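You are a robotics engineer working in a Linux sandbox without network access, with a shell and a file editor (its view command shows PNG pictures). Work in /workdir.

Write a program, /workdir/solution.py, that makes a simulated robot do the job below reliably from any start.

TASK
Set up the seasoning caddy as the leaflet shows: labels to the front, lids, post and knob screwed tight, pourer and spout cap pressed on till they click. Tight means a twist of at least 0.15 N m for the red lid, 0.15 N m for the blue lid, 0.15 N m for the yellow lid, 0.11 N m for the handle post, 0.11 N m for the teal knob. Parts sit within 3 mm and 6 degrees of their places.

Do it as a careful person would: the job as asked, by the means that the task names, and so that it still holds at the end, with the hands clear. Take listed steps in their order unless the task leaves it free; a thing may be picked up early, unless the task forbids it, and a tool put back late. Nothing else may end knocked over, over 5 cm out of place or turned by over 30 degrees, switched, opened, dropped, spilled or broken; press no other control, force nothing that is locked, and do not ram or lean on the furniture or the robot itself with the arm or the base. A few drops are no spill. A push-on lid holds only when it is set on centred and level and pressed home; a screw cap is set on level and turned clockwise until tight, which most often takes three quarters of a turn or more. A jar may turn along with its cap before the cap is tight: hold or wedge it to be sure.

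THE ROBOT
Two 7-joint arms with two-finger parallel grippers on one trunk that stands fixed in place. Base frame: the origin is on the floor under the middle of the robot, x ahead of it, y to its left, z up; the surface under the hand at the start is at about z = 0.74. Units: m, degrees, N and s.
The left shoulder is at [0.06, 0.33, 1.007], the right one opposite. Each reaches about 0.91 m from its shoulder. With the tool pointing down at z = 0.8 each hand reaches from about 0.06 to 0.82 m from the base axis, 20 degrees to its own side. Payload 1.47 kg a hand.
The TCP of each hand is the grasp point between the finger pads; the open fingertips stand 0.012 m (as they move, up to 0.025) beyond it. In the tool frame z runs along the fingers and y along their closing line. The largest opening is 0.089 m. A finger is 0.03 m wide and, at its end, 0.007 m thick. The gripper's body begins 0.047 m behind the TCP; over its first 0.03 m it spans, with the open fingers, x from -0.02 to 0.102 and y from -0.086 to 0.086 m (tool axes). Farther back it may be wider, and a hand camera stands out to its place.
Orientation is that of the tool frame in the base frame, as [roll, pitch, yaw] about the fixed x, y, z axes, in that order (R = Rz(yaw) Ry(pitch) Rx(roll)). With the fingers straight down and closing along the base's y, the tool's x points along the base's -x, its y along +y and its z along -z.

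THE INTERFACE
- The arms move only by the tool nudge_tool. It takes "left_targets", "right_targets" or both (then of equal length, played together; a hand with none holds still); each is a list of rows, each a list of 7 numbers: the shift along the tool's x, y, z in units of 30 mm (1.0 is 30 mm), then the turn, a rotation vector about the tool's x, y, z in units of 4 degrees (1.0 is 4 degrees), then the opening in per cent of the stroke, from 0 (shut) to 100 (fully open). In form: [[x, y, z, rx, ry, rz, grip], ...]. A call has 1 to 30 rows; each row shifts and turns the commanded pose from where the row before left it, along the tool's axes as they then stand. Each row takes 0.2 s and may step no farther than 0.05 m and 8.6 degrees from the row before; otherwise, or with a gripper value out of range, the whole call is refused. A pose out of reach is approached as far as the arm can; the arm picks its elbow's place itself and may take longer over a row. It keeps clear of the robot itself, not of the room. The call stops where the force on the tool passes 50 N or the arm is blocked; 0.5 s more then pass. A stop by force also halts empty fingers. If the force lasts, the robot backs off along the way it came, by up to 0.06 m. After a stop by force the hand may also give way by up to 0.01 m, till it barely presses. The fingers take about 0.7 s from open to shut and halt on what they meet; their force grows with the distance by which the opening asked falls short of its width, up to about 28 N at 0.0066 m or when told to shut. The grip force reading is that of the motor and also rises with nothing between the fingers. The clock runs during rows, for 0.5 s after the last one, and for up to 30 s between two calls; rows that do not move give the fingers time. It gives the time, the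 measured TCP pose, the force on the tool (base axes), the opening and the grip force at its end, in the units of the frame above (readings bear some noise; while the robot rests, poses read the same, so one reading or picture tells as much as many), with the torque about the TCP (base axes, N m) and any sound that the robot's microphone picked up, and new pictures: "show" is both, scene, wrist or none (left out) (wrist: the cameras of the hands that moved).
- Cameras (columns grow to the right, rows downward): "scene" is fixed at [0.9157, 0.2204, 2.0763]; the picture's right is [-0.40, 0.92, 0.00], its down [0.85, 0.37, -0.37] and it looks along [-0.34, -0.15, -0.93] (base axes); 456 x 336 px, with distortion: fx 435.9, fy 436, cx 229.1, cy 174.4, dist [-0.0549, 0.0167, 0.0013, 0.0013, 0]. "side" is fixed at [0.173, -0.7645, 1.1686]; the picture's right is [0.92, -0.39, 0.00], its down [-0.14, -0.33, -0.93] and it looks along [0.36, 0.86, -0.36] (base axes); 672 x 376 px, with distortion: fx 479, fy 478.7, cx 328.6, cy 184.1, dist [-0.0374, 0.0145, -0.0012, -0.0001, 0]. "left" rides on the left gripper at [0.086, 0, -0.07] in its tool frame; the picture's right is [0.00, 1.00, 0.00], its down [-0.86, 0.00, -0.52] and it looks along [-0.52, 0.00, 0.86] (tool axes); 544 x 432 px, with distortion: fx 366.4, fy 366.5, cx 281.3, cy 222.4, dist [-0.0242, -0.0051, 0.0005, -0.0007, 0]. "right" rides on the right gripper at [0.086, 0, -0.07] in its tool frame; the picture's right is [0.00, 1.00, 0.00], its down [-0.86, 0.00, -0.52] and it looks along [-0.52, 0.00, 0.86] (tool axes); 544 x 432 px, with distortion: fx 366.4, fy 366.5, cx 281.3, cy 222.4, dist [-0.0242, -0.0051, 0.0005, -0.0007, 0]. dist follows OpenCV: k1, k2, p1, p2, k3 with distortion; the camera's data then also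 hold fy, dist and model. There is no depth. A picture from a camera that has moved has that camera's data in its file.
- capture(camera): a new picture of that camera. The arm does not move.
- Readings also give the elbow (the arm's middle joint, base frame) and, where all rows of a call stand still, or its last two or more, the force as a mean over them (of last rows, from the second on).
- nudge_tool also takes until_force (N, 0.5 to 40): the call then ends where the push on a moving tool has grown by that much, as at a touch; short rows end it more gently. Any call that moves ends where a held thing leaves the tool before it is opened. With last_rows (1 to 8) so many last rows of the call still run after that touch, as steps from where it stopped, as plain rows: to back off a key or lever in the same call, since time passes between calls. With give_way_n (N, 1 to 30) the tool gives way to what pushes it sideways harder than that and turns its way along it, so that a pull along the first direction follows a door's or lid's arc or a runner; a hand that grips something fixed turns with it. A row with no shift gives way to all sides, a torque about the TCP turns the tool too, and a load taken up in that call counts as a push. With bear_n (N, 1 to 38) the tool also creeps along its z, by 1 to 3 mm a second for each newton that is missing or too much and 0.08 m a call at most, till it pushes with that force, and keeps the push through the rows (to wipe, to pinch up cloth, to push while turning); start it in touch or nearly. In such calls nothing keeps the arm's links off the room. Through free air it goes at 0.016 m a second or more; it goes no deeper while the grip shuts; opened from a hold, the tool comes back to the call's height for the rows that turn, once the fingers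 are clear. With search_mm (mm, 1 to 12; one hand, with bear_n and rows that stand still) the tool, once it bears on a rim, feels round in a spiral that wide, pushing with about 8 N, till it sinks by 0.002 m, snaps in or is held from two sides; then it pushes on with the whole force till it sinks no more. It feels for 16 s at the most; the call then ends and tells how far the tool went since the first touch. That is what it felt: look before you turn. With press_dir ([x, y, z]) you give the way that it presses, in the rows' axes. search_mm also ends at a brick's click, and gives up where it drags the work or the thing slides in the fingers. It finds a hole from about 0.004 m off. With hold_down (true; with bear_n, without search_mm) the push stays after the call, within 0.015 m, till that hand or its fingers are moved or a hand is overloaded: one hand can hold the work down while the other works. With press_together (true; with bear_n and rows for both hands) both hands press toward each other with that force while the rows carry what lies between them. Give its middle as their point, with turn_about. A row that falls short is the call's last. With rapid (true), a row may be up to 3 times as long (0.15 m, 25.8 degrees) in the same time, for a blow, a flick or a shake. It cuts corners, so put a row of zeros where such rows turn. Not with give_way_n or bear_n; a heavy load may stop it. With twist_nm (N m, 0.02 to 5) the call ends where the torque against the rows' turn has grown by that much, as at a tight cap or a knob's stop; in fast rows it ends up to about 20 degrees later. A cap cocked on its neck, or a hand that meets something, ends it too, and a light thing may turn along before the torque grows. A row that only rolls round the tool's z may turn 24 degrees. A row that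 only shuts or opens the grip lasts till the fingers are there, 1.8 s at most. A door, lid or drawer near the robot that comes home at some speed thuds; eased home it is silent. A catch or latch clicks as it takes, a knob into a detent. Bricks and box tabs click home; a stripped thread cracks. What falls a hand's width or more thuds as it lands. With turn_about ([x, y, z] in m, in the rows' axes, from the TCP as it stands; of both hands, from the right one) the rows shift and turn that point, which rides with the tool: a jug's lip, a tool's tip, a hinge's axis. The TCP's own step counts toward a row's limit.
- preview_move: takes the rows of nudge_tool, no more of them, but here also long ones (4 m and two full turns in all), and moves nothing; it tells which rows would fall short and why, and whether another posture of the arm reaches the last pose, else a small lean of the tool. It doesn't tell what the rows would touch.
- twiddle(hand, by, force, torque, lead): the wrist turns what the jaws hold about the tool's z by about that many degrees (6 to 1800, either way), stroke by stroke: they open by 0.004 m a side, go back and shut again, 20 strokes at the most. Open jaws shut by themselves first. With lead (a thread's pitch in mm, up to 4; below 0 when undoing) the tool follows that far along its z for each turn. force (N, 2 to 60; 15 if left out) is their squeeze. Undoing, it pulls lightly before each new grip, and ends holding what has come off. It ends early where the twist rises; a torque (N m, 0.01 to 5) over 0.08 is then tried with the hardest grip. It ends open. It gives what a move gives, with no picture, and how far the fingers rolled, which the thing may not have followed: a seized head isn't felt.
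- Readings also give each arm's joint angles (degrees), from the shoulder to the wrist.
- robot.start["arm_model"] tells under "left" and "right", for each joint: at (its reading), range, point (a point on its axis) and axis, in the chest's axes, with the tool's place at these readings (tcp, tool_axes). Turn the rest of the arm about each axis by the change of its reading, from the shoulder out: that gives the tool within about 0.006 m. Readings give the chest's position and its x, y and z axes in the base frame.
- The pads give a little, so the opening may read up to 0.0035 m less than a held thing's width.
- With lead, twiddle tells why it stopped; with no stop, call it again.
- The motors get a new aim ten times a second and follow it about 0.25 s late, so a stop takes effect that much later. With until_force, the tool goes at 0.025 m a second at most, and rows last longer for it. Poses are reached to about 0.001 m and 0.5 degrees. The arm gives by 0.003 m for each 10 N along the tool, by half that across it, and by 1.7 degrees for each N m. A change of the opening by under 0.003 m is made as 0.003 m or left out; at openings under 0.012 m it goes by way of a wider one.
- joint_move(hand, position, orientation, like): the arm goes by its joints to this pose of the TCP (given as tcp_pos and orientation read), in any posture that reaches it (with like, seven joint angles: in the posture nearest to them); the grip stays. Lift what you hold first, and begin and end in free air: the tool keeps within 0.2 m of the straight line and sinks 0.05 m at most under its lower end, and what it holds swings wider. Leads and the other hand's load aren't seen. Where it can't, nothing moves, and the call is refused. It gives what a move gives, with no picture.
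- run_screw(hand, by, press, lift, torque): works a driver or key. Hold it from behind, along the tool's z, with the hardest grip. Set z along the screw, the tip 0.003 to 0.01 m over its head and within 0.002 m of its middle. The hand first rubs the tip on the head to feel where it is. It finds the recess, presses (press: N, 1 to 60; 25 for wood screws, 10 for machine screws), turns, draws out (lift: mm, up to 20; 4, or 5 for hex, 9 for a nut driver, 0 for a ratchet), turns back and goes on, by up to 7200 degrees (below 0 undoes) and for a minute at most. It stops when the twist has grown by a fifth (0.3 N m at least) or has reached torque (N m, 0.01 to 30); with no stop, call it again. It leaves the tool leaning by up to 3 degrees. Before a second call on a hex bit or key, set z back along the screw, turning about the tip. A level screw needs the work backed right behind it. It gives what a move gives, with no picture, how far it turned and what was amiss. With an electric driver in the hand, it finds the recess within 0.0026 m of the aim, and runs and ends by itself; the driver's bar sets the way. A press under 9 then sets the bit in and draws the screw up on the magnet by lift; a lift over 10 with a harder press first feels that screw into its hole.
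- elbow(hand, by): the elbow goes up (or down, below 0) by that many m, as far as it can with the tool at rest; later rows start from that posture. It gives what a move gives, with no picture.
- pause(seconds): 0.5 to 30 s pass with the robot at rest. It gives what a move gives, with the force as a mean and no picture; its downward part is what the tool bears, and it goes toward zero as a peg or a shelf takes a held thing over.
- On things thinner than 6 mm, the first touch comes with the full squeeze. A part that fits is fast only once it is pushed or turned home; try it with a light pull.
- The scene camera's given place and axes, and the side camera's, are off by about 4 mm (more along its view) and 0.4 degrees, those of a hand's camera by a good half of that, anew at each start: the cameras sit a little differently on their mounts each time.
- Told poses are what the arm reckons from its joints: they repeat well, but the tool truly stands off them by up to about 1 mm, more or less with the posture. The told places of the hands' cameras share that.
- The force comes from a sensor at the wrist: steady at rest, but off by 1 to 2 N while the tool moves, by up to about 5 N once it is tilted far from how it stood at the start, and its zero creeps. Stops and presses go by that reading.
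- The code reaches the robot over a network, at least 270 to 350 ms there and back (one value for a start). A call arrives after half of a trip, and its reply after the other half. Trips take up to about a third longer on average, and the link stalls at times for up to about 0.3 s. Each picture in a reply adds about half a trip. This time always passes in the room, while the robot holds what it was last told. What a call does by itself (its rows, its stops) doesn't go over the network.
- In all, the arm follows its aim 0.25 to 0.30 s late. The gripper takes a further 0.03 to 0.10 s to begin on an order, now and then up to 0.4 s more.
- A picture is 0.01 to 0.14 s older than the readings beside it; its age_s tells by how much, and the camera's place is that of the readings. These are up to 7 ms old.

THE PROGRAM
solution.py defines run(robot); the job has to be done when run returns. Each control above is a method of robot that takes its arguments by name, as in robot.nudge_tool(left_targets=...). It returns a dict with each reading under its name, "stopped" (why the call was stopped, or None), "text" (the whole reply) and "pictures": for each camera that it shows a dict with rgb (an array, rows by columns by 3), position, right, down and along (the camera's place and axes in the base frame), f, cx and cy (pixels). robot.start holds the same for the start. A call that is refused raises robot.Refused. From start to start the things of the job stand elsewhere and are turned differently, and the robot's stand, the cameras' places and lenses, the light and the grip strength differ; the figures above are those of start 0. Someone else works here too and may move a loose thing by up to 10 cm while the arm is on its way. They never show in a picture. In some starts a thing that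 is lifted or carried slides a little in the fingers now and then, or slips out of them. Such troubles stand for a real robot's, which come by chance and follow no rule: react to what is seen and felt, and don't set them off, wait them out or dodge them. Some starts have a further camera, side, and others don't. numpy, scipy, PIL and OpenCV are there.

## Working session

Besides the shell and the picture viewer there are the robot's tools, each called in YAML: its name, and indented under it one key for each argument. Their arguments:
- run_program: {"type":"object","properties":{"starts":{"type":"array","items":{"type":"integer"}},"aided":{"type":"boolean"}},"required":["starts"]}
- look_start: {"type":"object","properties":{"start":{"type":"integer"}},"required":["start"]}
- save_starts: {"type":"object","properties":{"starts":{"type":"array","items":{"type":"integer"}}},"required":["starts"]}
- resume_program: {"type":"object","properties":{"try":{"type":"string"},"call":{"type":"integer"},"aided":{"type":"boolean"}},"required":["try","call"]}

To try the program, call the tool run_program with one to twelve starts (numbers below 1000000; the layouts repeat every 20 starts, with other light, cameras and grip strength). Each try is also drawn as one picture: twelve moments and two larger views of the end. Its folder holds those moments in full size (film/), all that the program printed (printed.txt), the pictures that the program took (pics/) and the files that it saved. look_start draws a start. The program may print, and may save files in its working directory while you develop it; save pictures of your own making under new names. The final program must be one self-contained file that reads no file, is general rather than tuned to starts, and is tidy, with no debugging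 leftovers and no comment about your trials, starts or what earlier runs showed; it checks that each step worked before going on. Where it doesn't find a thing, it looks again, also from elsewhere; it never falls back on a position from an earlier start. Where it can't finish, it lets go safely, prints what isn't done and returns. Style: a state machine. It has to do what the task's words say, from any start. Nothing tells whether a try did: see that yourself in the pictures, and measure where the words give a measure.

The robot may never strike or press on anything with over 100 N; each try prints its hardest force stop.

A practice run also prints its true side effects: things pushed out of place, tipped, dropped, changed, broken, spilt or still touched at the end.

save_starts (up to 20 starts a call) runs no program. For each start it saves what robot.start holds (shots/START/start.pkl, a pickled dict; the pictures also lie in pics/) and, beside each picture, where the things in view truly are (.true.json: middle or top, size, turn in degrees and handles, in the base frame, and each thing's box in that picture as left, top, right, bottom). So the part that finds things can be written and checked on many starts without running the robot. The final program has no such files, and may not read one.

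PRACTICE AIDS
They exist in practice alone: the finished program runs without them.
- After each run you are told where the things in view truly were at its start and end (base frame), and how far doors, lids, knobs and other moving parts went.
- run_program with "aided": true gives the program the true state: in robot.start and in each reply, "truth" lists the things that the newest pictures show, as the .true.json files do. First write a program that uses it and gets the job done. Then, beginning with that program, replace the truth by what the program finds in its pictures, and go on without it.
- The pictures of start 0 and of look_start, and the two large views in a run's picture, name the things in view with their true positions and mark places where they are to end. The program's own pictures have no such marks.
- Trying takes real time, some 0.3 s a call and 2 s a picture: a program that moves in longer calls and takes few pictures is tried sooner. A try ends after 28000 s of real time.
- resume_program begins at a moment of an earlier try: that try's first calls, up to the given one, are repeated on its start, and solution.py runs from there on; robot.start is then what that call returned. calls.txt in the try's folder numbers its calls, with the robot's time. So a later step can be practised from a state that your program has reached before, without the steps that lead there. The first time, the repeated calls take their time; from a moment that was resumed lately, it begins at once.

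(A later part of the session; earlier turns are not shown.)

```bash
cd /workdir && cut -c1-190 runs/023_start5/log.txt | tail -n +231
```

```text
 305    652     hold off 0.6 x -0.4 z 29.2 err [ 0.8 -0.8  0.1] tilt 0.0/0.0 dyaw 0.0
 305    652 carry blue lid left
 308    658 seat blue lid left tilt 0 yaw -29 q [  9.  18.   6. 104.  -2.  58. -12.]
 309    659     hold off 0.1 x -0.5 z 29.3 err [ 0.4 -0.1 -0.5] tilt 0.2/0.0 dyaw 0.0
 309    659     refit salt 0.59 shown 0.04 moved [-0.2  0. ] err [ 0.2 -0.5 -0.3] tilt 0.0/0.0 dyaw -0.5
 311    665     nudge_tool {'until_force': 5} stopped in row 19 (left hand): the force on the tool changed by as muc [] z 0.8586 op 0.0432 F [-0. -0.  0.] Mz 0.00
 311    665 screw blue lid left
 312    714     twiddle {'by': 1080} the twist at the wrist rose to the torque asked for ['fingers rolled: 533.0'] z 0.8546 op 0.0639 F [-0. -0. -0.] Mz 0.01
 312    714 tighten blue lid left
 319    726 check blue lid left
 320    726     refit salt 0.52 shown 0.02 moved [ 0.2 -0.4] err [ 1.4 -0.8 -0.3] tilt 0.0/0.0 dyaw 1.0
 320    726     check blue lid 0.60 [-0.1  0.3  0.1] err [ 1.3 -0.5  0.3] tilt 0.0/0.0 dyaw 0.0
 320    726 PRINT Done: blue lid on the salt.
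 320    726 choose  left
 320    726 inspect red lid left
 320    726 plan red lid left
 320    726 approach red lid left tilt 0 yaw -60 q [ 39.  14.  -0. 127.   0.  39. -21.]
 323    732     joint_move {}  ['miss 6'] z 0.9705 op 0.0619 F [-0. -0. -0.] Mz 0.01
 324    734     refit red lid 0.69 shown 0.49 moved [ 0.9 -0.5] err [ 1.6 -1.4 -0.8] tilt 0.0/0.0 dyaw 0.0
 325    737     MISS [-0.9  0.7 -0.7]
 327    739     refit red lid 0.66 shown 0.46 moved [-0.6  0.3] err [ 0.9 -1.  -0.8] tilt 0.0/0.0 dyaw 0.0
 327    739     refit red lid 0.66 shown 0.46 moved [-0.  0.] err [ 0.9 -1.  -0.8] tilt 0.0/0.0 dyaw 0.0
 329    744     nudge_tool {'until_force': 4.0}  [] z 0.7684 op 0.0619 F [-0. -0. -0.] Mz 0.01
 329    744 grasp red lid left
 332    750     hold off 0.7 x -0.0 z 28.8 err [-0.  -0.3 -0.7] tilt 0.0/0.0 dyaw 0.0
 332    750 carry red lid left
 335    757     MISS [ 0.   2.4 -0.2]
 336    758 seat red lid left tilt 0 yaw -60 q [  4.  16.   4. 108.  -2.  56. -51.]
 337    760     hold off 0.0 x -0.0 z 28.8 err [ 0.2 -0.3 -0.7] tilt 0.1/0.0 dyaw 0.0
 337    760     refit garlic 0.49 shown 0.04 moved [-0.9  0.8] err [ 1.   0.4 -0.3] tilt 0.0/0.0 dyaw 0.7
 339    766     nudge_tool {'until_force': 5} stopped in row 19 (left hand): the force on the tool changed by as muc [] z 0.8581 op 0.0439 F [-0. -0. -0.] Mz 0.01
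 339    766 screw red lid left
 340    815     twiddle {'by': 1080} the twist at the wrist rose to the torque asked for ['fingers rolled: 548.0'] z 0.8533 op 0.0649 F [-0.  0. -0.] Mz 0.01
 340    815 tighten red lid left
 354    837 check red lid left
 355    838     refit garlic 0.45 shown 0.03 moved [ 1.4 -0.9] err [ 1.5 -1.5 -0.3] tilt 0.0/0.0 dyaw -3.5
 355    838     check red lid 0.63 [-0.5  1.1  0.1] err [ 1.  -0.4  0.3] tilt 0.0/0.0 dyaw 0.0
 355    838 PRINT Done: red lid on the garlic.
 355    838 choose  left
 355    838 inspect pourer left
 355    838 plan pourer left
 355    838 approach pourer right tilt 0 yaw 0 q [ 25.  20.   3. 116.  -2.  45.  30.]
 362    852     refit pourer 0.66 shown 0.46 moved [ 1.3 -3. ] err [-0.1  0.3  0. ] tilt 0.0/0.0 dyaw 0.0
 364    856     refit pourer 0.49 shown 0.42 moved [ 0.6 -0.1] err [0.5 0.1 0. ] tilt 0.0/0.0 dyaw 0.0
 364    856     refit pourer 0.49 shown 0.42 moved [ 0. -0.] err [0.5 0.1 0. ] tilt 0.0/0.0 dyaw 0.0
 366    862     nudge_tool {'until_force': 4.0}  [] z 0.7691 op 0.0496 F [ 0. -0. -0.] Mz 0.00
 366    862 grasp pourer right
 369    867     hold off 3.5 x -2.6 z 31.9 err [-1.2 -0.2 -1.9] tilt 1.6/0.0 dyaw 0.0
 369    867 carry pourer right
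 372    873 seat pourer right tilt 2 yaw -31 q [31. 32.  3. 80. -3. 68. 66.]
 373    874     hold off 0.1 x -2.5 z 31.8 err [-0.5  0.6 -2.5] tilt 0.0/2.0 dyaw 0.0
 373    874     refit cruet 0.46 shown 0.11 moved [-0.4  0.2] err [-1.   0.6 -0.3] tilt 0.0/0.0 dyaw 1.7
 375    880     nudge_tool {'until_force': 5} stopped in row 16 (right hand): the force on the tool changed by as mu [] z 0.8812 op 0.0316 F [ 0. -0.  0.] Mz 0.01
 377    883 come_over pourer right
 377    883 approach pourer right tilt 0 yaw 2 q [29. 32.  5. 76. -3. 72. 33.]
 383    892     refit pourer 0.53 shown 0.43 moved [ 1.3 -0.7] err [ 0.4  0.4 -0. ] tilt 0.0/0.0 dyaw -0.0
 384    894 press pourer right
 386    899     nudge_tool {'until_force': 4.0} stopped in row 13 (right hand): the force on the tool changed by as mu [] z 0.9138 op 0.0000 F [-0. -0.  0.] Mz 0.00
 387    901     nudge_tool {'bear_n': 15}  [] z 0.9129 op 0.0000 F [-2. -2. 15.] Mz -0.01
 388    904     nudge_tool {'bear_n': 22}  ['heard: snap'] z 0.9124 op 0.0000 F [-2. -2. 22.] Mz 0.00
 389    906     MISS [ -1.8  -1.8 -17.9]
 391    908 check pourer right
 392    910     refit cruet 0.34 shown 0.06 moved [-1.2 -0.5] err [-2.1  0.6 -0.3] tilt 0.0/0.0 dyaw -1.0
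 392    910     check pourer 0.54 [ 2.  -0.2 -1.3] err [-0.1  0.4 -1.3] tilt 0.0/0.0 dyaw 0.0
 392    910 PRINT Done: pourer on the cruet.
 392    910 choose  right
 392    910 inspect cap right
 397    921     refit cap 0.77 shown 0.50 moved [-0. -1.] err [-0.8 -0.6  0. ] tilt 0.0/0.0 dyaw 0.0
 397    921 plan cap right
 397    921 approach cap right tilt 0 yaw 180 q [  37.   14.    1.  127.   -0.   39. -141.]
 398    925     MISS [ 1.3 -1.1 -0.4]
 402    930     refit cap 0.79 shown 0.51 moved [ 0.5 -0.1] err [-0.2 -0.7  0. ] tilt 0.0/0.0 dyaw 0.0
 404    935     refit cap 0.66 shown 0.47 moved [-0.4  0.1] err [-0.6 -0.5  0. ] tilt 0.0/0.0 dyaw 0.0
 404    935     refit cap 0.66 shown 0.47 moved [0. 0.] err [-0.6 -0.5  0. ] tilt 0.0/0.0 dyaw 0.0
 406    940     nudge_tool {'until_force': 4.0}  [] z 0.7698 op 0.0354 F [ 0. -0. -0.] Mz 0.00
 406    940 grasp cap right
 408    943     MISS [-1.3  0.4  0.2]
 409    944     MISS [1.2 0.2 0.1]
 411    947     hold off 4.7 x -1.4 z 32.8 err [ 2.  -0.1 -2.7] tilt 3.0/0.0 dyaw -0.0
 411    947 carry cap right
 414    953 seat cap right tilt 3 yaw 179 q [  32.   28.    2.   82.   -3.   67. -144.]
 415    954     hold off 0.1 x -1.4 z 32.8 err [ 2.5 -0.4 -2.8] tilt 0.1/3.0 dyaw -0.0
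 415    954     refit pourer 0.51 shown 0.42 moved [1.8 0.2] err [-0.5  0.1 -0. ] tilt 0.0/0.0 dyaw -0.0
 417    960     nudge_tool {'until_force': 5}  [] z 0.9054 op 0.0177 F [ 1. -0.  4.] Mz 0.00
 417    960     MISS [1.4 0.2 3.3]
 419    964     MISS [-0.3  0.3 -3. ]
 420    965 come_over cap right
 420    965 approach cap right tilt 0 yaw 119 q [ 35.  32.  -2.  75.   1.  73. -87.]
 425    973     MISS [-0.9 -0.9  0. ]
 427    976     refit cap 0.65 shown 0.49 moved [ 0.4 -0.1] err [-0.5  0.3 -0. ] tilt 0.0/0.0 dyaw 0.0
 428    978 press cap right
 430    982     nudge_tool {'until_force': 4.0} stopped in row 12 (right hand): the force on the tool changed by as mu [] z 0.9221 op 0.0000 F [ 0. -0.  0.] Mz -0.01
 431    985     nudge_tool {'bear_n': 15}  [] z 0.9219 op 0.0000 F [-2. -2. 14.] Mz -0.01
 432    987     nudge_tool {'bear_n': 22}  [] z 0.9217 op 0.0000 F [-2. -2. 22.] Mz -0.01
 433    990     nudge_tool {'bear_n': 30}  ['heard: snap'] z 0.9204 op 0.0000 F [-1. -1. 30.] Mz 0.00
 434    992     MISS [ -3.8  -2.1 -25.8]
 436    995 check cap right
 437    996     refit pourer 0.61 shown 0.25 moved [0.3 1.1] err [-0.6  0.3 -0. ] tilt 0.0/0.0 dyaw 0.0
 437    996     check cap 0.68 [-0.2  0.4  1.9] err [-0.8  1.   1.9] tilt 0.0/0.0 dyaw 0.0
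 437    996 PRINT Done: cap on the pourer.
 437    996 choose  right
 437    996 inspect post right
 437    996 plan post right
 437    996 approach post left tilt 10 yaw -30 q [27. 45.  3. 59. -2. 66. -0.]
 446   1013     refit post 0.75 shown 0.13 moved [ 1.2 -0.6] err [ 0.9 -0.5 -0. ] tilt 0.0/0.0 dyaw 0.0
 447   1015     MISS [-0.1  1.1 -0.6]
 449   1018     refit post 0.73 shown 0.14 moved [-0.3  0.2] err [ 0.6 -0.4 -0. ] tilt 0.0/0.0 dyaw 0.0
 449   1018     refit post 0.72 shown 0.14 moved [-0.  0.] err [ 0.5 -0.4 -0. ] tilt 0.0/0.0 dyaw 0.0
 451   1024     nudge_tool {'until_force': 4.0}  [] z 0.8563 op 0.0428 F [-0. -0. -1.] Mz 0.02
 451   1024 grasp post left
 454   1029     hold off 0.6 x -19.5 z 114.2 err [ 0.9 -0.8  0.6] tilt 0.2/0.0 dyaw 0.0
 454   1029 carry post left
 455   1031     MISS [-1.  -0.6  0.2]
 458   1038 set_down post left tilt 10 yaw -61 q [ 29.   8.  12. 125.   2.  39. -21.]
 459   1039     hold off 0.1 x -19.4 z 114.3 err [ 0.7 -0.7  0.3] tilt 0.2/0.0 dyaw 0.0
 460   1043     nudge_tool {'until_force': 4.0} stopped in row 12 (left hand): the force on the tool changed by as muc [] z 0.8563 op 0.0248 F [-0. -0. -0.] Mz 0.01
 463   1047     refit caddy 0.72 shown 0.60 moved [ 1.4 -1.3] err [ 1.  -1.  -0.3] tilt 0.0/0.0 dyaw -0.3
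 463   1047     refit post 0.73 shown 0.15 moved [0.  0.3] err [ 0.4 -0.9 -0. ] tilt 0.0/0.0 dyaw -0.0
 463   1047 choose post left
 463   1047 inspect post left
 463   1047 plan post left
 463   1047 approach post left tilt 0 yaw -60 q [ 39.   9.   3. 111.  -0.  60. -18.]
 467   1053     refit caddy 0.73 shown 0.61 moved [0.3 0.3] err [ 1.3 -0.7 -0.3] tilt 0.0/0.0 dyaw -0.4
 467   1053     refit post 0.77 shown 0.15 moved [0.3 0.2] err [ 0.6 -0.7 -0. ] tilt 0.0/0.0 dyaw -0.0
 469   1056     refit caddy 0.70 shown 0.58 moved [ 0.  -0.2] err [ 1.3 -0.9 -0.3] tilt 0.0/0.0 dyaw -0.4
 469   1056     refit post 0.78 shown 0.16 moved [-0.  -0.1] err [ 0.6 -0.9 -0. ] tilt 0.0/0.0 dyaw -0.0
 469   1056     refit post 0.78 shown 0.16 moved [-0. -0.] err [ 0.6 -0.9 -0. ] tilt 0.0/0.0 dyaw -0.0
 471   1063     nudge_tool {'until_force': 4.0}  [] z 0.8548 op 0.0428 F [-0. -0. -0.] Mz 0.01
 471   1063 grasp post left
 474   1068     hold off 0.6 x 0.2 z 114.6 err [ 0.5 -0.8  0.3] tilt 0.0/0.0 dyaw -0.0
 474   1068 carry post left
 476   1072     joint_move {}  ['miss 9'] z 0.9364 op 0.0248 F [-0. -0. -1.] Mz 0.00
 477   1076 seat post left tilt 0 yaw -30 q [16. 23.  4. 92. -2. 64. -9.]
 478   1077     hold off 0.2 x 0.2 z 114.7 err [ 0.9 -0.9  0. ] tilt 0.2/0.0 dyaw 0.0
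 480   1082     nudge_tool {'until_force': 5} stopped in row 14 (left hand): the force on the tool changed by as muc [] z 0.8890 op 0.0248 F [-0. -0. -1.] Mz 0.00
 480   1082 screw post left
 481   1146     twiddle {'by': 1080}  ['fingers rolled: 1070.0'] z 0.8857 op 0.0377 F [-0. -0. -1.] Mz 0.00
 482   1167     twiddle {'by': 1080} the twist at the wrist rose to the torque asked for ['fingers rolled: 1.0'] z 0.8859 op 0.0377 F [-0. -0. -1.] Mz 0.00
 482   1167 tighten post left
 503   1200 check post left
 504   1201     refit caddy 0.71 shown 0.07 moved [0.4 0.4] err [ 1.8 -0.6 -0.3] tilt 0.0/0.0 dyaw -0.3
 504   1201     check post 0.74 [-0.2 -0.1  1.2] err [ 1.5 -0.6  1.2] tilt 0.0/0.0 dyaw 0.0
 504   1201 PRINT Done: post on the caddy.
 504   1201 choose  left
 504   1201 inspect knob left
 504   1201 plan knob left
 504   1201 approach knob left tilt 0 yaw -60 q [ 48.  27.   4. 105.  -3.  48.  -6.]
 508   1208     refit knob 0.60 shown 0.33 moved [0.3 2.1] err [ 0.9 -0.2  0. ] tilt 0.0/0.0 dyaw 0.0
 510   1212     refit knob 0.50 shown 0.31 moved [-1.   0.1] err [-0.1 -0.1  0. ] tilt 0.0/0.0 dyaw 0.0
 510   1212     refit knob 0.51 shown 0.31 moved [ 0.1 -0.1] err [-0.  -0.1  0. ] tilt 0.0/0.0 dyaw 0.0
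 511   1214     MISS [-0.1 -0.7 -1. ]
 513   1219     nudge_tool {'until_force': 4.0}  [] z 0.7682 op 0.0605 F [-0.  0. -1.] Mz 0.00
 513   1219 grasp knob left
 516   1224     hold off 3.2 x 0.2 z 30.1 err [-1.2  0.9 -1.7] tilt 2.6/0.0 dyaw -0.0
 516   1224 carry knob left
 519   1232     MISS [ 0.3  1.3 -0.1]
 520   1233 seat knob left tilt 3 yaw -30 q [18. 24.  3. 83. -2. 75. -9.]
 521   1234     hold off 0.2 x 0.4 z 30.0 err [-1.4  1.1 -2.2] tilt 0.1/3.0 dyaw 0.0
 521   1234     refit post 0.75 shown 0.17 moved [-0.8  1.1] err [ 0.8 -0.  -0. ] tilt 0.0/0.0 dyaw -0.0
 523   1239     nudge_tool {'until_force': 5} stopped in row 12 (left hand): the force on the tool changed by as muc [] z 0.9385 op 0.0415 F [-1.  0. -1.] Mz 0.00
 525   1242 come_over knob left
 525   1242 approach knob left tilt 0 yaw -150 q [  15.   21.    6.   85.   -2.   74. -129.]
 531   1252     refit knob 0.54 shown 0.31 moved [ 1.  -0.7] err [-0.5 -0.5  1. ] tilt 0.0/0.0 dyaw -0.0
 533   1258     nudge_tool {'until_force': 4.0}  [] z 0.9376 op 0.0598 F [-0.  0. -1.] Mz 0.00
 533   1258 screw knob left
 534   1322     twiddle {'by': 1080}  ['fingers rolled: 930.0'] z 0.9355 op 0.0598 F [-0. -0. -1.] Mz 0.00
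 535   1387     twiddle {'by': 1080}  ['fingers rolled: 920.0'] z 0.9337 op 0.0598 F [-0.  0. -1.] Mz -0.01
 536   1424     twiddle {'by': 1080} the twist at the wrist rose to the torque asked for ['fingers rolled: 315.0'] z 0.9335 op 0.0598 F [-0. -0. -0.] Mz -0.01
 536   1424 tighten knob left
 540   1431 check knob left
 541   1432     refit post 0.81 shown 0.06 moved [ 1.6 -2.2] err [ 0.  -1.9 -0. ] tilt 0.0/0.0 dyaw -0.0
 541   1432     check knob 0.48 [-0.3 -0.3  4.6] err [-0.3 -2.3  4.6] tilt 0.0/0.0 dyaw -0.0
 541   1432 PRINT The knob doesn't sit right, so it is taken off again.
 541   1432 unscrew knob left
 541   1432 come_over knob left
 541   1432 approach knob left tilt 0 yaw -150 q [  16.   21.    5.   86.   -2.   72. -129.]
 542   1434     MISS [0.7 0.2 1. ]
 548   1443     refit knob 0.53 shown 0.31 moved [-0.   1.7] err [-0.1 -0.3 -0. ] tilt 0.0/0.0 dyaw -0.0
 550   1448     nudge_tool {'until_force': 4.0}  [] z 0.9278 op 0.0598 F [-0. -0. -1.] Mz -0.01
 551   1503     twiddle {'by': -720}  ['fingers rolled: -720.0'] z 0.9312 op 0.0598 F [-1. -0. -0.] Mz -0.02
 551   1503 grasp knob left
 554   1510     hold off 11.8 x 1.0 z 30.9 err [-1.8 -1.2 -2.5] tilt 7.7/4.0 dyaw -0.0
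 554   1510 carry knob left
 557   1516     MISS [ 0.7  1.7 -0.1]
 558   1517 seat knob left tilt 8 yaw 29 q [10. 27. 10. 79.  1. 80. 48.]
 559   1518     hold off 0.0 x 1.0 z 30.9 err [-2.7 -0.9 -1.4] tilt 0.1/4.0 dyaw 0.0
 559   1518     refit spoon 0.39 shown 0.17 moved [ 7.6 13.2] err [ 5.5 14.5 -0.2] tilt 0.0/0.0 dyaw 18.3
 559   1518     refit post 0.60 shown 0.16 moved [7.6 3.6] err [  0.5   0.7 -40. ] tilt 0.0/4.0 dyaw -0.0
 561   1524     nudge_tool {'until_force': 5} stopped in row 14 (left hand): the force on the tool changed by as muc [] z 0.9388 op 0.0405 F [  0.   2. -15.] Mz -0.05
 563   1529     MISS [ 0.1 -1.5  0. ]
 564   1530 come_over knob left
 564   1530 approach knob left tilt 0 yaw -150 q [  14.   23.    7.   83.   -3.   74. -129.]
 568   1539     refit caddy 0.26 shown 0.49 moved [0. 0.] err [-22.8  -8.9  -0.3] tilt 0.0/0.0 dyaw 0.6
 570   1542     refit caddy 0.31 shown 0.53 moved [4.7 6.6] err [-18.2  -2.3  -0.3] tilt 0.0/0.0 dyaw -0.1
 570   1542     refit knob 0.51 shown 0.31 moved [ 6.2 -2.3] err [-3.6 -1.5  6. ] tilt 0.0/0.0 dyaw -0.0
 571   1544     MISS [-0.2  0.7 -0.9]
 573   1549     nudge_tool {'until_force': 4.0}  [] z 0.9371 op 0.0598 F [-1. -0. -1.] Mz -0.02
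 573   1549 screw knob left
 574   1609     twiddle {'by': 1080} the twist at the wrist rose to the torque asked for ['fingers rolled: 699.0'] z 0.9361 op 0.0598 F [-0.  0. -1.] Mz -0.03
 574   1609 tighten knob left
 578   1616 check knob left
 579   1617     refit post 0.28 shown 0.06 moved [0. 0.] err [-8.8  0.9 -0. ] tilt 0.0/0.0 dyaw -0.0
 579   1617     check knob 0.24 [-0.4 -0.2 -4.4] err [-9.2  0.7 -4.4] tilt 0.0/0.0 dyaw -0.0
 579   1617 PRINT Done: knob on the post.
 579   1617 choose  left
 579   1617 inspect spoon left
 582   1623     MISS [ 0.9  0.1 -0.8]
 588   1633 choose spoon left
 588   1633 search spoon left
 600   1659 choose spoon left
 600   1659 inspect spoon left
 604   1668 plan spoon left
 604   1668 approach spoon right tilt 0 yaw 8 q [-13.  -3.  23. 130.   2.  53.   1.]
 610   1681     refit spoon 0.59 shown 0.09 moved [ 2.  -0.3] err [ 0.9  0.1 -0.2] tilt 0.0/0.0 dyaw 0.0
 612   1686     nudge_tool {'until_force': 4.0}  [] z 0.8596 op 0.0452 F [-0. -0. -0.] Mz -0.01
 612   1686 grasp spoon right
 614   1689     MISS [ 0.1 -1.1  0.5]
 616   1692     hold off 1.0 x 0.4 z 114.5 err [1.4 0.4 0.3] tilt 0.1/0.0 dyaw 0.0
 616   1692 carry spoon right
 619   1700 seat spoon right tilt 0 yaw -1 q [43. 50.  1. 47. -1. 83. 45.]
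 620   1701     hold off 8.1 x 8.0 z 111.8 err [ 7.1 -0.1  3.2] tilt 2.2/0.0 dyaw -0.3
 620   1701     refit caddy 0.33 shown 0.31 moved [16.4  0.8] err [-1.7 -0.5 -0.3] tilt 0.0/0.0 dyaw 0.8
 620   1701 carry spoon right
 623   1708 seat spoon right tilt 2 yaw -0 q [42. 58. -0. 36.  2. 87. 42.]
 624   1709     hold off 0.0 x 8.0 z 111.8 err [6.7 0.4 2.6] tilt 0.2/2.0 dyaw -0.6
 626   1712     nudge_tool {'until_force': 5} stopped in row 6 (right hand): the force on the tool changed by as muc [] z 0.9128 op 0.0275 F [-0. -0.  0.] Mz -0.01
 627   1714     nudge_tool {'bear_n': 7}  [] z 0.9128 op 0.0275 F [-1. -1.  7.] Mz -0.01
 628   1731     nudge_tool {'bear_n': 10, 'search_mm': 6}  [] z 0.9111 op 0.0275 F [-0. -2.  7.] Mz -0.01
 629   1732     hold off 15.3 x -6.5 z 116.3 err [-8.6  2.8 -3.1] tilt 3.0/5.0 dyaw -0.2
 629   1732 PRINT Trouble in 'seat': the spoon doesn't go into the caddy
 629   1732 recover spoon right
 631   1735     MISS [-1.1  0.7 -5.9]
 632   1737 choose spoon right
 632   1737 carry spoon right
 635   1744 seat spoon right tilt 1 yaw -0 q [43. 56. -3. 38.  1. 85. 42.]
 636   1745     hold off 0.2 x -6.7 z 116.3 err [-8.6  2.5 -3.5] tilt 0.1/7.0 dyaw -0.2
 636   1745     refit caddy 0.70 shown 0.13 moved [1.4 0.8] err [-0.3 -0.7 -0.3] tilt 0.0/0.0 dyaw -0.2
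 638   1750     nudge_tool {'until_force': 5} stopped in row 12 (right hand): the force on the tool changed by as mu [] z 0.9111 op 0.0275 F [ 0. -0.  0.] Mz 0.00
 639   1751     nudge_tool {'bear_n': 7}  [] z 0.9111 op 0.0275 F [-1. -1.  7.] Mz -0.01
 640   1760     nudge_tool {'bear_n': 10, 'search_mm': 6} stopped in row 3 (right hand): it sank and bears again, or is held fro [] z 0.8820 op 0.0275 F [ 0. -0.  0.] Mz -0.01
 642   1762 check spoon right
 647   1773     MISS [-0.1 -1.3  0. ]
 652   1782     MISS [0.  1.2 0.4]
 653   1783     MISS [-0.5 -1.  -0.8]
 655   1785     refit caddy 0.65 shown 0.20 moved [0.  0.3] err [-0.3 -0.4 -0.3] tilt 0.0/0.0 dyaw -0.2
 655   1785     check spoon 0.26 [-0.   0.   0.4] err [63.  20.4 82.2] tilt 0.0/89.0 dyaw -128.2
 659   1794     refit caddy 0.77 shown 0.69 moved [ 0.4 -2.2] err [ 0.2 -2.6 -0.3] tilt 0.0/0.0 dyaw -0.2
 659   1794 PRINT Done: spoon on the caddy.
 659   1794 choose  right
 659   1794 finish  right
 662   1800 PRINT The caddy is set up.
```

```bash
cd /workdir && cut -c1-175 runs/023_start12/log.txt | grep -v -E " (choose|inspect|plan|carry|recover) " | head -150
```

```text
   0      0 survey  
  21     39     joint_move {}  ['miss 9'] z 1.0689 op 0.0888 F [-0.  0.  0.] Mz 0.01
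  55     91 approach salt left tilt 0 yaw 21 q [-11. -18.   2. 152.   1.  47.  12.]
  59    123     refit salt 0.56 shown 0.66 moved [-1.1  0.1] err [ 0.6  1.  -0.2] tilt 0.0/0.0 dyaw 1.3
  61    127     refit salt 0.40 shown 0.58 moved [-0.1 -0.5] err [ 0.5  0.5 -0.2] tilt 0.0/0.0 dyaw 2.2
  61    127     refit salt 0.40 shown 0.58 moved [-0.1  0. ] err [ 0.4  0.5 -0.2] tilt 0.0/0.0 dyaw 2.1
  63    132     nudge_tool {'until_force': 4.0}  [] z 0.8043 op 0.0640 F [0. 0. 0.] Mz 0.00
  63    132 grasp salt left
  66    138     hold off 1.2 x -0.7 z 64.0 err [-0.6  0.5  0.4] tilt 0.1/0.0 dyaw 0.9
  69    145 seat salt left tilt 0 yaw -82 q [ 29.  15.  -0. 115.   0.  49. -54.]
  70    146     hold off 1.0 x -0.9 z 65.0 err [ 0.2  1.1 -1.3] tilt 0.5/0.0 dyaw 0.5
  70    146     refit caddy 0.60 shown 0.16 moved [-0.5 -1.2] err [ 0.8 -0.1 -0.3] tilt 0.0/0.0 dyaw 0.4
  70    146     refit yellow lid 0.66 shown 0.43 moved [-0.6 -3.6] err [ 1.1 -1.2 -0.8] tilt 0.0/0.0 dyaw 0.0
  72    151     nudge_tool {'until_force': 5} stopped in row 13 (left hand): the force on the tool changed by as muc [] z 0.8300 op 0.0464 F [-0.  0. -2.] Mz -0.01
  73    153     nudge_tool {'bear_n': 7}  [] z 0.8301 op 0.0464 F [-3.  2.  6.] Mz 0.09
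  74    154     hold off 0.2 x -0.9 z 64.8 err [-0.   0.8 -1. ] tilt 0.2/0.0 dyaw 0.7
  74    154 PRINT Trouble in 'seat': the salt doesn't go into the caddy
  76    158     MISS [-0.3  0.1 -4.2]
  80    164 seat salt left tilt 0 yaw -82 q [ 22.  15.   7. 115.  -2.  49. -52.]
  81    165     hold off 0.1 x -1.0 z 64.9 err [-0.6  0.7 -1.1] tilt 0.3/0.0 dyaw 0.2
  81    165     refit caddy 0.60 shown 0.16 moved [-0.2 -0.4] err [ 0.5 -0.4 -0.3] tilt 0.0/0.0 dyaw 0.3
  83    170     nudge_tool {'until_force': 5} stopped in row 13 (left hand): the force on the tool changed by as muc [] z 0.8301 op 0.0460 F [ 0. -0. -2.] Mz -0.01
  84    171     nudge_tool {'bear_n': 7}  [] z 0.8304 op 0.0460 F [-2.  2.  6.] Mz -0.05
  85    172     hold off 0.2 x -0.8 z 64.7 err [ 0.1  0.9 -0.8] tilt 0.4/1.0 dyaw 0.7
  85    172 PRINT Trouble in 'seat': the salt doesn't go into the caddy
  90    182 seat salt left tilt 0 yaw -82 q [ 30.  15.  -1. 115.   1.  49. -54.]
  91    183     hold off 0.2 x -1.0 z 64.8 err [-0.2  0.6 -0.2] tilt 0.0/0.0 dyaw 0.6
  91    183     refit caddy 0.63 shown 0.18 moved [ 0.1 -0.1] err [ 0.6 -0.5 -0.3] tilt 0.0/0.0 dyaw 0.2
  93    188     nudge_tool {'until_force': 5} stopped in row 13 (left hand): the force on the tool changed by as muc [] z 0.8301 op 0.0460 F [-0.  0. -2.] Mz -0.02
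  94    190     nudge_tool {'bear_n': 7}  [] z 0.8301 op 0.0460 F [-3.  2.  6.] Mz 0.08
  95    191     hold off 0.2 x -0.8 z 64.6 err [-0.2  0.7 -0.8] tilt 0.2/0.0 dyaw 0.3
  95    191 PRINT Trouble in 'seat': the salt doesn't go into the caddy
  97    195     MISS [ 0.2 -0.4 -4. ]
 101    200 seat salt left tilt 0 yaw -82 q [ 29.  15.  -1. 115.   1.  49. -54.]
 102    201     hold off 0.2 x -1.0 z 64.7 err [-0.1  0.9 -0.3] tilt 0.0/0.0 dyaw 0.3
 102    201     refit caddy 0.61 shown 0.17 moved [0.1 0.1] err [ 0.7 -0.3 -0.3] tilt 0.0/0.0 dyaw 0.2
 104    206     nudge_tool {'until_force': 5} stopped in row 13 (left hand): the force on the tool changed by as muc [] z 0.8299 op 0.0460 F [-1.  2. -0.] Mz 0.02
 105    208     nudge_tool {'bear_n': 7}  [] z 0.8296 op 0.0460 F [-2.  3.  5.] Mz 0.09
 106    209     hold off 0.1 x -0.9 z 64.6 err [-0.4  1.  -0.2] tilt 0.2/0.0 dyaw 0.5
 106    209 PRINT Trouble in 'seat': the salt doesn't go into the caddy
 111    218     MISS [-0.9 -0.  -0.8]
 112    219 seat salt left tilt 0 yaw -82 q [ 29.  15.  -1. 116.   1.  49. -54.]
 113    220     hold off 0.1 x -1.0 z 64.6 err [-0.1  0.4 -0.8] tilt 0.0/0.0 dyaw 0.3
 113    220     refit caddy 0.60 shown 0.16 moved [0.1 0.2] err [ 0.8 -0.1 -0.3] tilt 0.0/0.0 dyaw 0.4
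 115    225     nudge_tool {'until_force': 5} stopped in row 12 (left hand): the force on the tool changed by as muc [] z 0.8303 op 0.0460 F [ 0.  0. -2.] Mz -0.01
 116    226     nudge_tool {'bear_n': 7}  [] z 0.8303 op 0.0460 F [-3.  2.  6.] Mz 0.04
 117    227     hold off 0.1 x -0.9 z 64.5 err [ 0.2  0.6 -0.5] tilt 0.2/0.0 dyaw 0.5
 117    227 PRINT Trouble in 'seat': the salt doesn't go into the caddy
 119    231     MISS [-0.5  0.2 -3.7]
 120    232     MISS [ 0.8 -1.1 -0.2]
 124    238 seat salt left tilt 0 yaw -82 q [ 29.  15.  -1. 116.   1.  49. -54.]
 125    239     hold off 0.1 x -1.0 z 64.6 err [-0.4  0.8 -0.2] tilt 0.2/0.0 dyaw 0.5
 125    239     refit caddy 0.60 shown 0.16 moved [-0.  0.] err [ 0.8 -0.1 -0.3] tilt 0.0/0.0 dyaw 0.4
 127    244     nudge_tool {'until_force': 5} stopped in row 12 (left hand): the force on the tool changed by as muc [] z 0.8306 op 0.0460 F [ 0.  0. -2.] Mz -0.02
 128    246     nudge_tool {'bear_n': 7}  [] z 0.8306 op 0.0460 F [-2.  2.  6.] Mz 0.01
 129    249     nudge_tool {'bear_n': 10, 'search_mm': 6} stopped in row 3 (left hand): it sank and bears again, or is held from [] z 0.8149 op 0.0460 F [ 0.  0. -2.] Mz -0.01
 131    252 check salt left
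 132    254     refit caddy 0.61 shown 0.30 moved [ 0.5 -0.5] err [ 1.2 -0.5 -0.3] tilt 0.0/0.0 dyaw 0.4
 132    254     check salt 0.57 [ 0.1  0.2 -1.7] err [ 0.3  0.1 -2. ] tilt 0.0/0.0 dyaw -0.6
 132    254 PRINT Done: salt on the caddy.
 137    263     refit caddy 0.67 shown 0.17 moved [1.5 4.2] err [ 2.7  3.7 -0.3] tilt 0.0/0.0 dyaw 0.2
 137    263     refit yellow lid 0.75 shown 0.37 moved [3.5 5.7] err [ 4.6  4.4 -0.8] tilt 0.0/0.0 dyaw 0.0
 137    263     refit blue lid 0.80 shown 0.34 moved [2.1 4.1] err [ 4.4  5.7 -0.8] tilt 0.0/0.0 dyaw 0.0
 137    263     refit red lid 0.77 shown 0.14 moved [3.6 5.5] err [ 4.6  5.8 -0.8] tilt 0.0/0.0 dyaw 0.0
 137    263     refit pepper 0.44 shown 0.55 moved [-0.5  0.6] err [ 0.6  0.9 -0.3] tilt 0.0/0.0 dyaw 0.1
 137    263     refit cruet 0.40 shown 0.22 moved [ 3.1 -1.6] err [ 3.3 -0.1 -0.3] tilt 0.0/0.0 dyaw -6.1
 141    271     refit caddy 0.71 shown 0.20 moved [-4.3  0.5] err [-1.6  4.2 -0.3] tilt 0.0/0.0 dyaw 0.3
 141    271     refit sifter 0.71 shown 0.61 moved [-4.9  0.8] err [-2.   2.9  0.1] tilt 0.0/0.0 dyaw 0.0
 141    271     refit pepper 0.49 shown 0.51 moved [-3.7  0.4] err [-3.1  1.3 -0.3] tilt 0.0/0.0 dyaw 5.5
 141    271 approach pepper left tilt 0 yaw 26 q [  1.  13.   0. 117.  -0.  50.  27.]
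 145    279     refit sifter 0.65 shown 0.61 moved [ 4.3 -0.7] err [2.3 2.2 0.1] tilt 0.0/0.0 dyaw 0.0
 145    279     refit pepper 0.48 shown 0.67 moved [ 4.  -0.5] err [ 0.9  0.9 -0.3] tilt 0.0/0.0 dyaw 0.5
 147    283     refit pepper 0.42 shown 0.59 moved [-0.8 -0.5] err [ 0.1  0.3 -0.3] tilt 0.0/0.0 dyaw 1.4
 147    283     refit pepper 0.42 shown 0.59 moved [-0.1  0. ] err [-0.   0.3 -0.3] tilt 0.0/0.0 dyaw 1.3
 149    289     nudge_tool {'until_force': 4.0}  [] z 0.8043 op 0.0640 F [-0.  0.  0.] Mz -0.01
 149    289 grasp pepper left
 152    294     hold off 1.1 x -1.3 z 64.2 err [-0.7 -0.   0.1] tilt 0.0/0.0 dyaw 1.6
 155    302 seat pepper left tilt 0 yaw 98 q [ 37.  27.  -0.  98.  -0.  55. 135.]
 156    303     hold off 1.1 x -1.3 z 65.3 err [ 0.3  0.5 -0.7] tilt 0.2/0.0 dyaw 1.5
 156    303     refit caddy 0.56 shown 0.14 moved [ 1.9 -1.9] err [ 0.3  2.3 -0.3] tilt 0.0/0.0 dyaw 0.6
 156    303     refit red lid 0.62 shown 0.42 moved [-4.4 -3.9] err [ 0.3  1.9 -0.8] tilt 0.0/0.0 dyaw 0.0
 158    310     nudge_tool {'until_force': 5} stopped in row 20 (left hand): the force on the tool changed by as muc [] z 0.8146 op 0.0464 F [ 0. -1. -2.] Mz 0.01
 160    313 check pepper left
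 161    314     refit caddy 0.55 shown 0.29 moved [0.1 0.3] err [ 0.4  2.6 -0.3] tilt 0.0/0.0 dyaw 0.4
 161    314     check pepper 0.46 [ 0.4 -0.2 -0.9] err [-0.2  1.  -1.1] tilt 0.0/0.0 dyaw 0.4
 161    314 PRINT Done: pepper on the caddy.
 167    325     refit sifter 0.72 shown 0.64 moved [-4.8  1. ] err [-2.1  0.1  0.1] tilt 0.0/0.0 dyaw 0.0
 167    325     refit garlic 0.48 shown 0.52 moved [-3.9  0. ] err [-2.9  0.5 -0.3] tilt 0.0/0.0 dyaw -1.4
 167    325 approach garlic left tilt 20 yaw -112 q [  90.   31. -107.  148.   28.   31. -152.]
 172    341     refit garlic 0.61 shown 0.51 moved [ 2.1 -2.2] err [-0.8 -1.8 -0.3] tilt 0.0/0.0 dyaw 1.7
 173    345     MISS [-0.8 -0.9 -0.2]
 175    347     refit garlic 0.16 shown 0.48 moved [0. 0.] err [53.2 41.2 -0.3] tilt 0.0/0.0 dyaw -2.3
 176    349 search garlic left
 186    374 approach cruet left tilt 0 yaw -86 q [ 37.   0. -50. 128.   0.  52. -99.]
 192    388     refit cruet 0.42 shown 0.13 moved [ 0.1 -1.5] err [-0.7 -0.3 -0.3] tilt 0.0/0.0 dyaw 1.9
 192    388     refit cruet 0.43 shown 0.13 moved [-0.  -0.1] err [-0.8 -0.5 -0.3] tilt 0.0/0.0 dyaw 2.1
 194    394     nudge_tool {'until_force': 4.0}  [] z 0.8131 op 0.0643 F [ 0.  0. -0.] Mz -0.02
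 194    394 grasp cruet left
 197    400     hold off 1.4 x -0.8 z 72.2 err [-0.   0.6  0.5] tilt 0.1/0.0 dyaw 1.9
 200    410 seat cruet left tilt 0 yaw 98 q [ 39.  37.   3.  80.  -2.  62. 141.]
 201    411     hold off 0.4 x -1.1 z 71.9 err [0.1 0.  0.9] tilt 0.1/0.0 dyaw 1.5
 201    411     refit caddy 0.61 shown 0.20 moved [-0.4 -0.2] err [ 0.   2.3 -0.3] tilt 0.0/0.0 dyaw 0.5
 203    417     nudge_tool {'until_force': 5} stopped in row 20 (left hand): the force on the tool changed by as muc [] z 0.8228 op 0.0460 F [ 0. -0. -2.] Mz -0.01
 205    421     MISS [-0.8  1.3  0.1]
 206    422 check cruet left
 207    423     refit caddy 0.64 shown 0.30 moved [ 0. -0.] err [ 0.   2.3 -0.3] tilt 0.0/0.0 dyaw 0.5
 207    423     check cruet 0.49 [ 0.1  0.5 -1.9] err [-0.3  2.2 -2.2] tilt 0.0/0.0 dyaw 0.5
 207    423 PRINT Done: cruet on the caddy.
 213    434     refit sifter 0.75 shown 0.62 moved [-3.8  1.8] err [-2.7 -0.8  0.1] tilt 0.0/0.0 dyaw 0.0
 213    434     refit sifter 0.62 shown 0.49 moved [-7.8 -0.1] err [-4.4  1.9  0.1] tilt 0.0/0.0 dyaw 0.0
 213    434     refit garlic 0.49 shown 0.51 moved [-3.8  1.4] err [-3.8 -0.4 -0.3] tilt 0.0/0.0 dyaw 4.7
 213    434 approach garlic left tilt 0 yaw -102 q [ -82.  -29.   59.  147.   31.   53. -149.]
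 217    446     refit sifter 0.71 shown 0.65 moved [ 3.4 -2.8] err [-1.1 -0.9  0.1] tilt 0.0/0.0 dyaw 0.0
 217    446     refit garlic 0.55 shown 0.55 moved [ 2.7 -2.2] err [-1.1 -2.6 -0.3] tilt 0.0/0.0 dyaw 2.1
 219    452     refit garlic 0.48 shown 0.59 moved [-0.   1.4] err [-1.1 -1.2 -0.3] tilt 0.0/0.0 dyaw 1.4
 219    452     refit garlic 0.48 shown 0.59 moved [0.  0.1] err [-1.1 -1.  -0.3] tilt 0.0/0.0 dyaw 1.3
 221    457     nudge_tool {'until_force': 4.0}  [] z 0.8042 op 0.0636 F [0. 0. 0.] Mz -0.03
 221    457 grasp garlic left
 224    463     hold off 1.2 x -1.2 z 64.1 err [ 0.1  0.8 -0.5] tilt 0.3/0.0 dyaw 0.2
 227    471 seat garlic left tilt 1 yaw -81 q [ 18.   9.   4. 125.   0.  47. -60.]
 228    472     hold off 0.1 x -1.1 z 64.1 err [-0.   0.8 -0.3] tilt 0.3/0.0 dyaw 0.6
 228    472     refit caddy 0.64 shown 0.22 moved [ 0.9 -2.6] err [ 0.9 -0.3 -0.3] tilt 0.0/0.0 dyaw 0.3
 228    472     refit yellow lid 0.66 shown 0.30 moved [-3.5 -4. ] err [ 0.9 -0.7 -0.8] tilt 0.0/0.0 dyaw 0.0
 230    477     nudge_tool {'until_force': 5} stopped in row 12 (left hand): the force on the tool changed by as muc [] z 0.8301 op 0.0464 F [ 0.  0. -2.] Mz -0.03
 231    478     nudge_tool {'bear_n': 7}  [] z 0.8299 op 0.0464 F [-3.  1.  6.] Mz 0.05
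 232    479     hold off 0.2 x -0.9 z 64.0 err [-0.2  0.6 -0.3] tilt 0.2/0.0 dyaw 0.3
 232    479 PRINT Trouble in 'seat': the garlic doesn't go into the caddy
 234    483     MISS [ 0.2  0.1 -3. ]
 238    489 seat garlic left tilt 0 yaw -82 q [ 18.   9.   3. 124.  -0.  47. -60.]
 239    490     hold off 0.2 x -1.1 z 64.1 err [-0.4 -0.   0.1] tilt 0.3/0.0 dyaw 0.6
 239    490     refit caddy 0.66 shown 0.22 moved [-0.4 -0.1] err [ 0.5 -0.4 -0.3] tilt 0.0/0.0 dyaw 0.3
 241    495     nudge_tool {'until_force': 5} stopped in row 13 (left hand): the force on the tool changed by as muc [] z 0.8297 op 0.0460 F [ 0.  0. -2.] Mz -0.02
 242    496     nudge_tool {'bear_n': 7}  [] z 0.8232 op 0.0460 F [-0.  2. -1.] Mz 0.02
 243    497     hold off 0.2 x -1.0 z 64.0 err [-0.2  0.9 -0.1] tilt 0.3/0.0 dyaw 0.3
 243    497 PRINT Trouble in 'seat': the garlic doesn't go into the caddy
 248    506 seat garlic left tilt 0 yaw -82 q [ 18.   9.   3. 124.  -0.  47. -60.]
 249    506     hold off 0.2 x -1.1 z 64.0 err [ 0.2  0.2 -0.1] tilt 0.2/0.0 dyaw 0.3
 249    506     refit caddy 0.65 shown 0.22 moved [ 0.3 -0.1] err [ 0.8 -0.6 -0.3] tilt 0.0/0.0 dyaw 0.3
 251    512     nudge_tool {'until_force': 5} stopped in row 12 (left hand): the force on the tool changed by as muc [] z 0.8299 op 0.0460 F [-0.  0. -2.] Mz -0.01
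 252    513     nudge_tool {'bear_n': 7}  [] z 0.8295 op 0.0460 F [-2.  2.  5.] Mz 0.06
 253    514     hold off 0.9 x -1.0 z 64.9 err [ 0.1  0.7 -1.7] tilt 0.2/0.0 dyaw 0.5
 253    514 PRINT Trouble in 'seat': the garlic doesn't go into the caddy
 255    518     MISS [-0.6  0.1 -3.8]
 259    524 seat garlic left tilt 0 yaw -82 q [ 18.   9.   3. 124.  -0.  47. -60.]
 260    525     hold off 0.6 x -1.4 z 64.6 err [-0.2  0.9 -0.9] tilt 0.2/1.0 dyaw -0.0
 260    525     refit caddy 0.66 shown 0.22 moved [-0.1  0.1] err [ 0.7 -0.4 -0.3] tilt 0.0/0.0 dyaw 0.2
 262    531     nudge_tool {'until_force': 5} stopped in row 20 (left hand): the force on the tool changed by as muc [] z 0.8140 op 0.0460 F [ 0.  1. -2.] Mz 0.00
 264    534 check garlic left
 265    535     refit caddy 0.64 shown 0.23 moved [-0.2 -0.2] err [ 0.6 -0.6 -0.3] tilt 0.0/0.0 dyaw 0.2
 265    535     check garlic 0.58 [ 0.4  0.1 -2. ] err [ 0.   0.2 -2.2] tilt 0.0/0.0 dyaw 0.2
```

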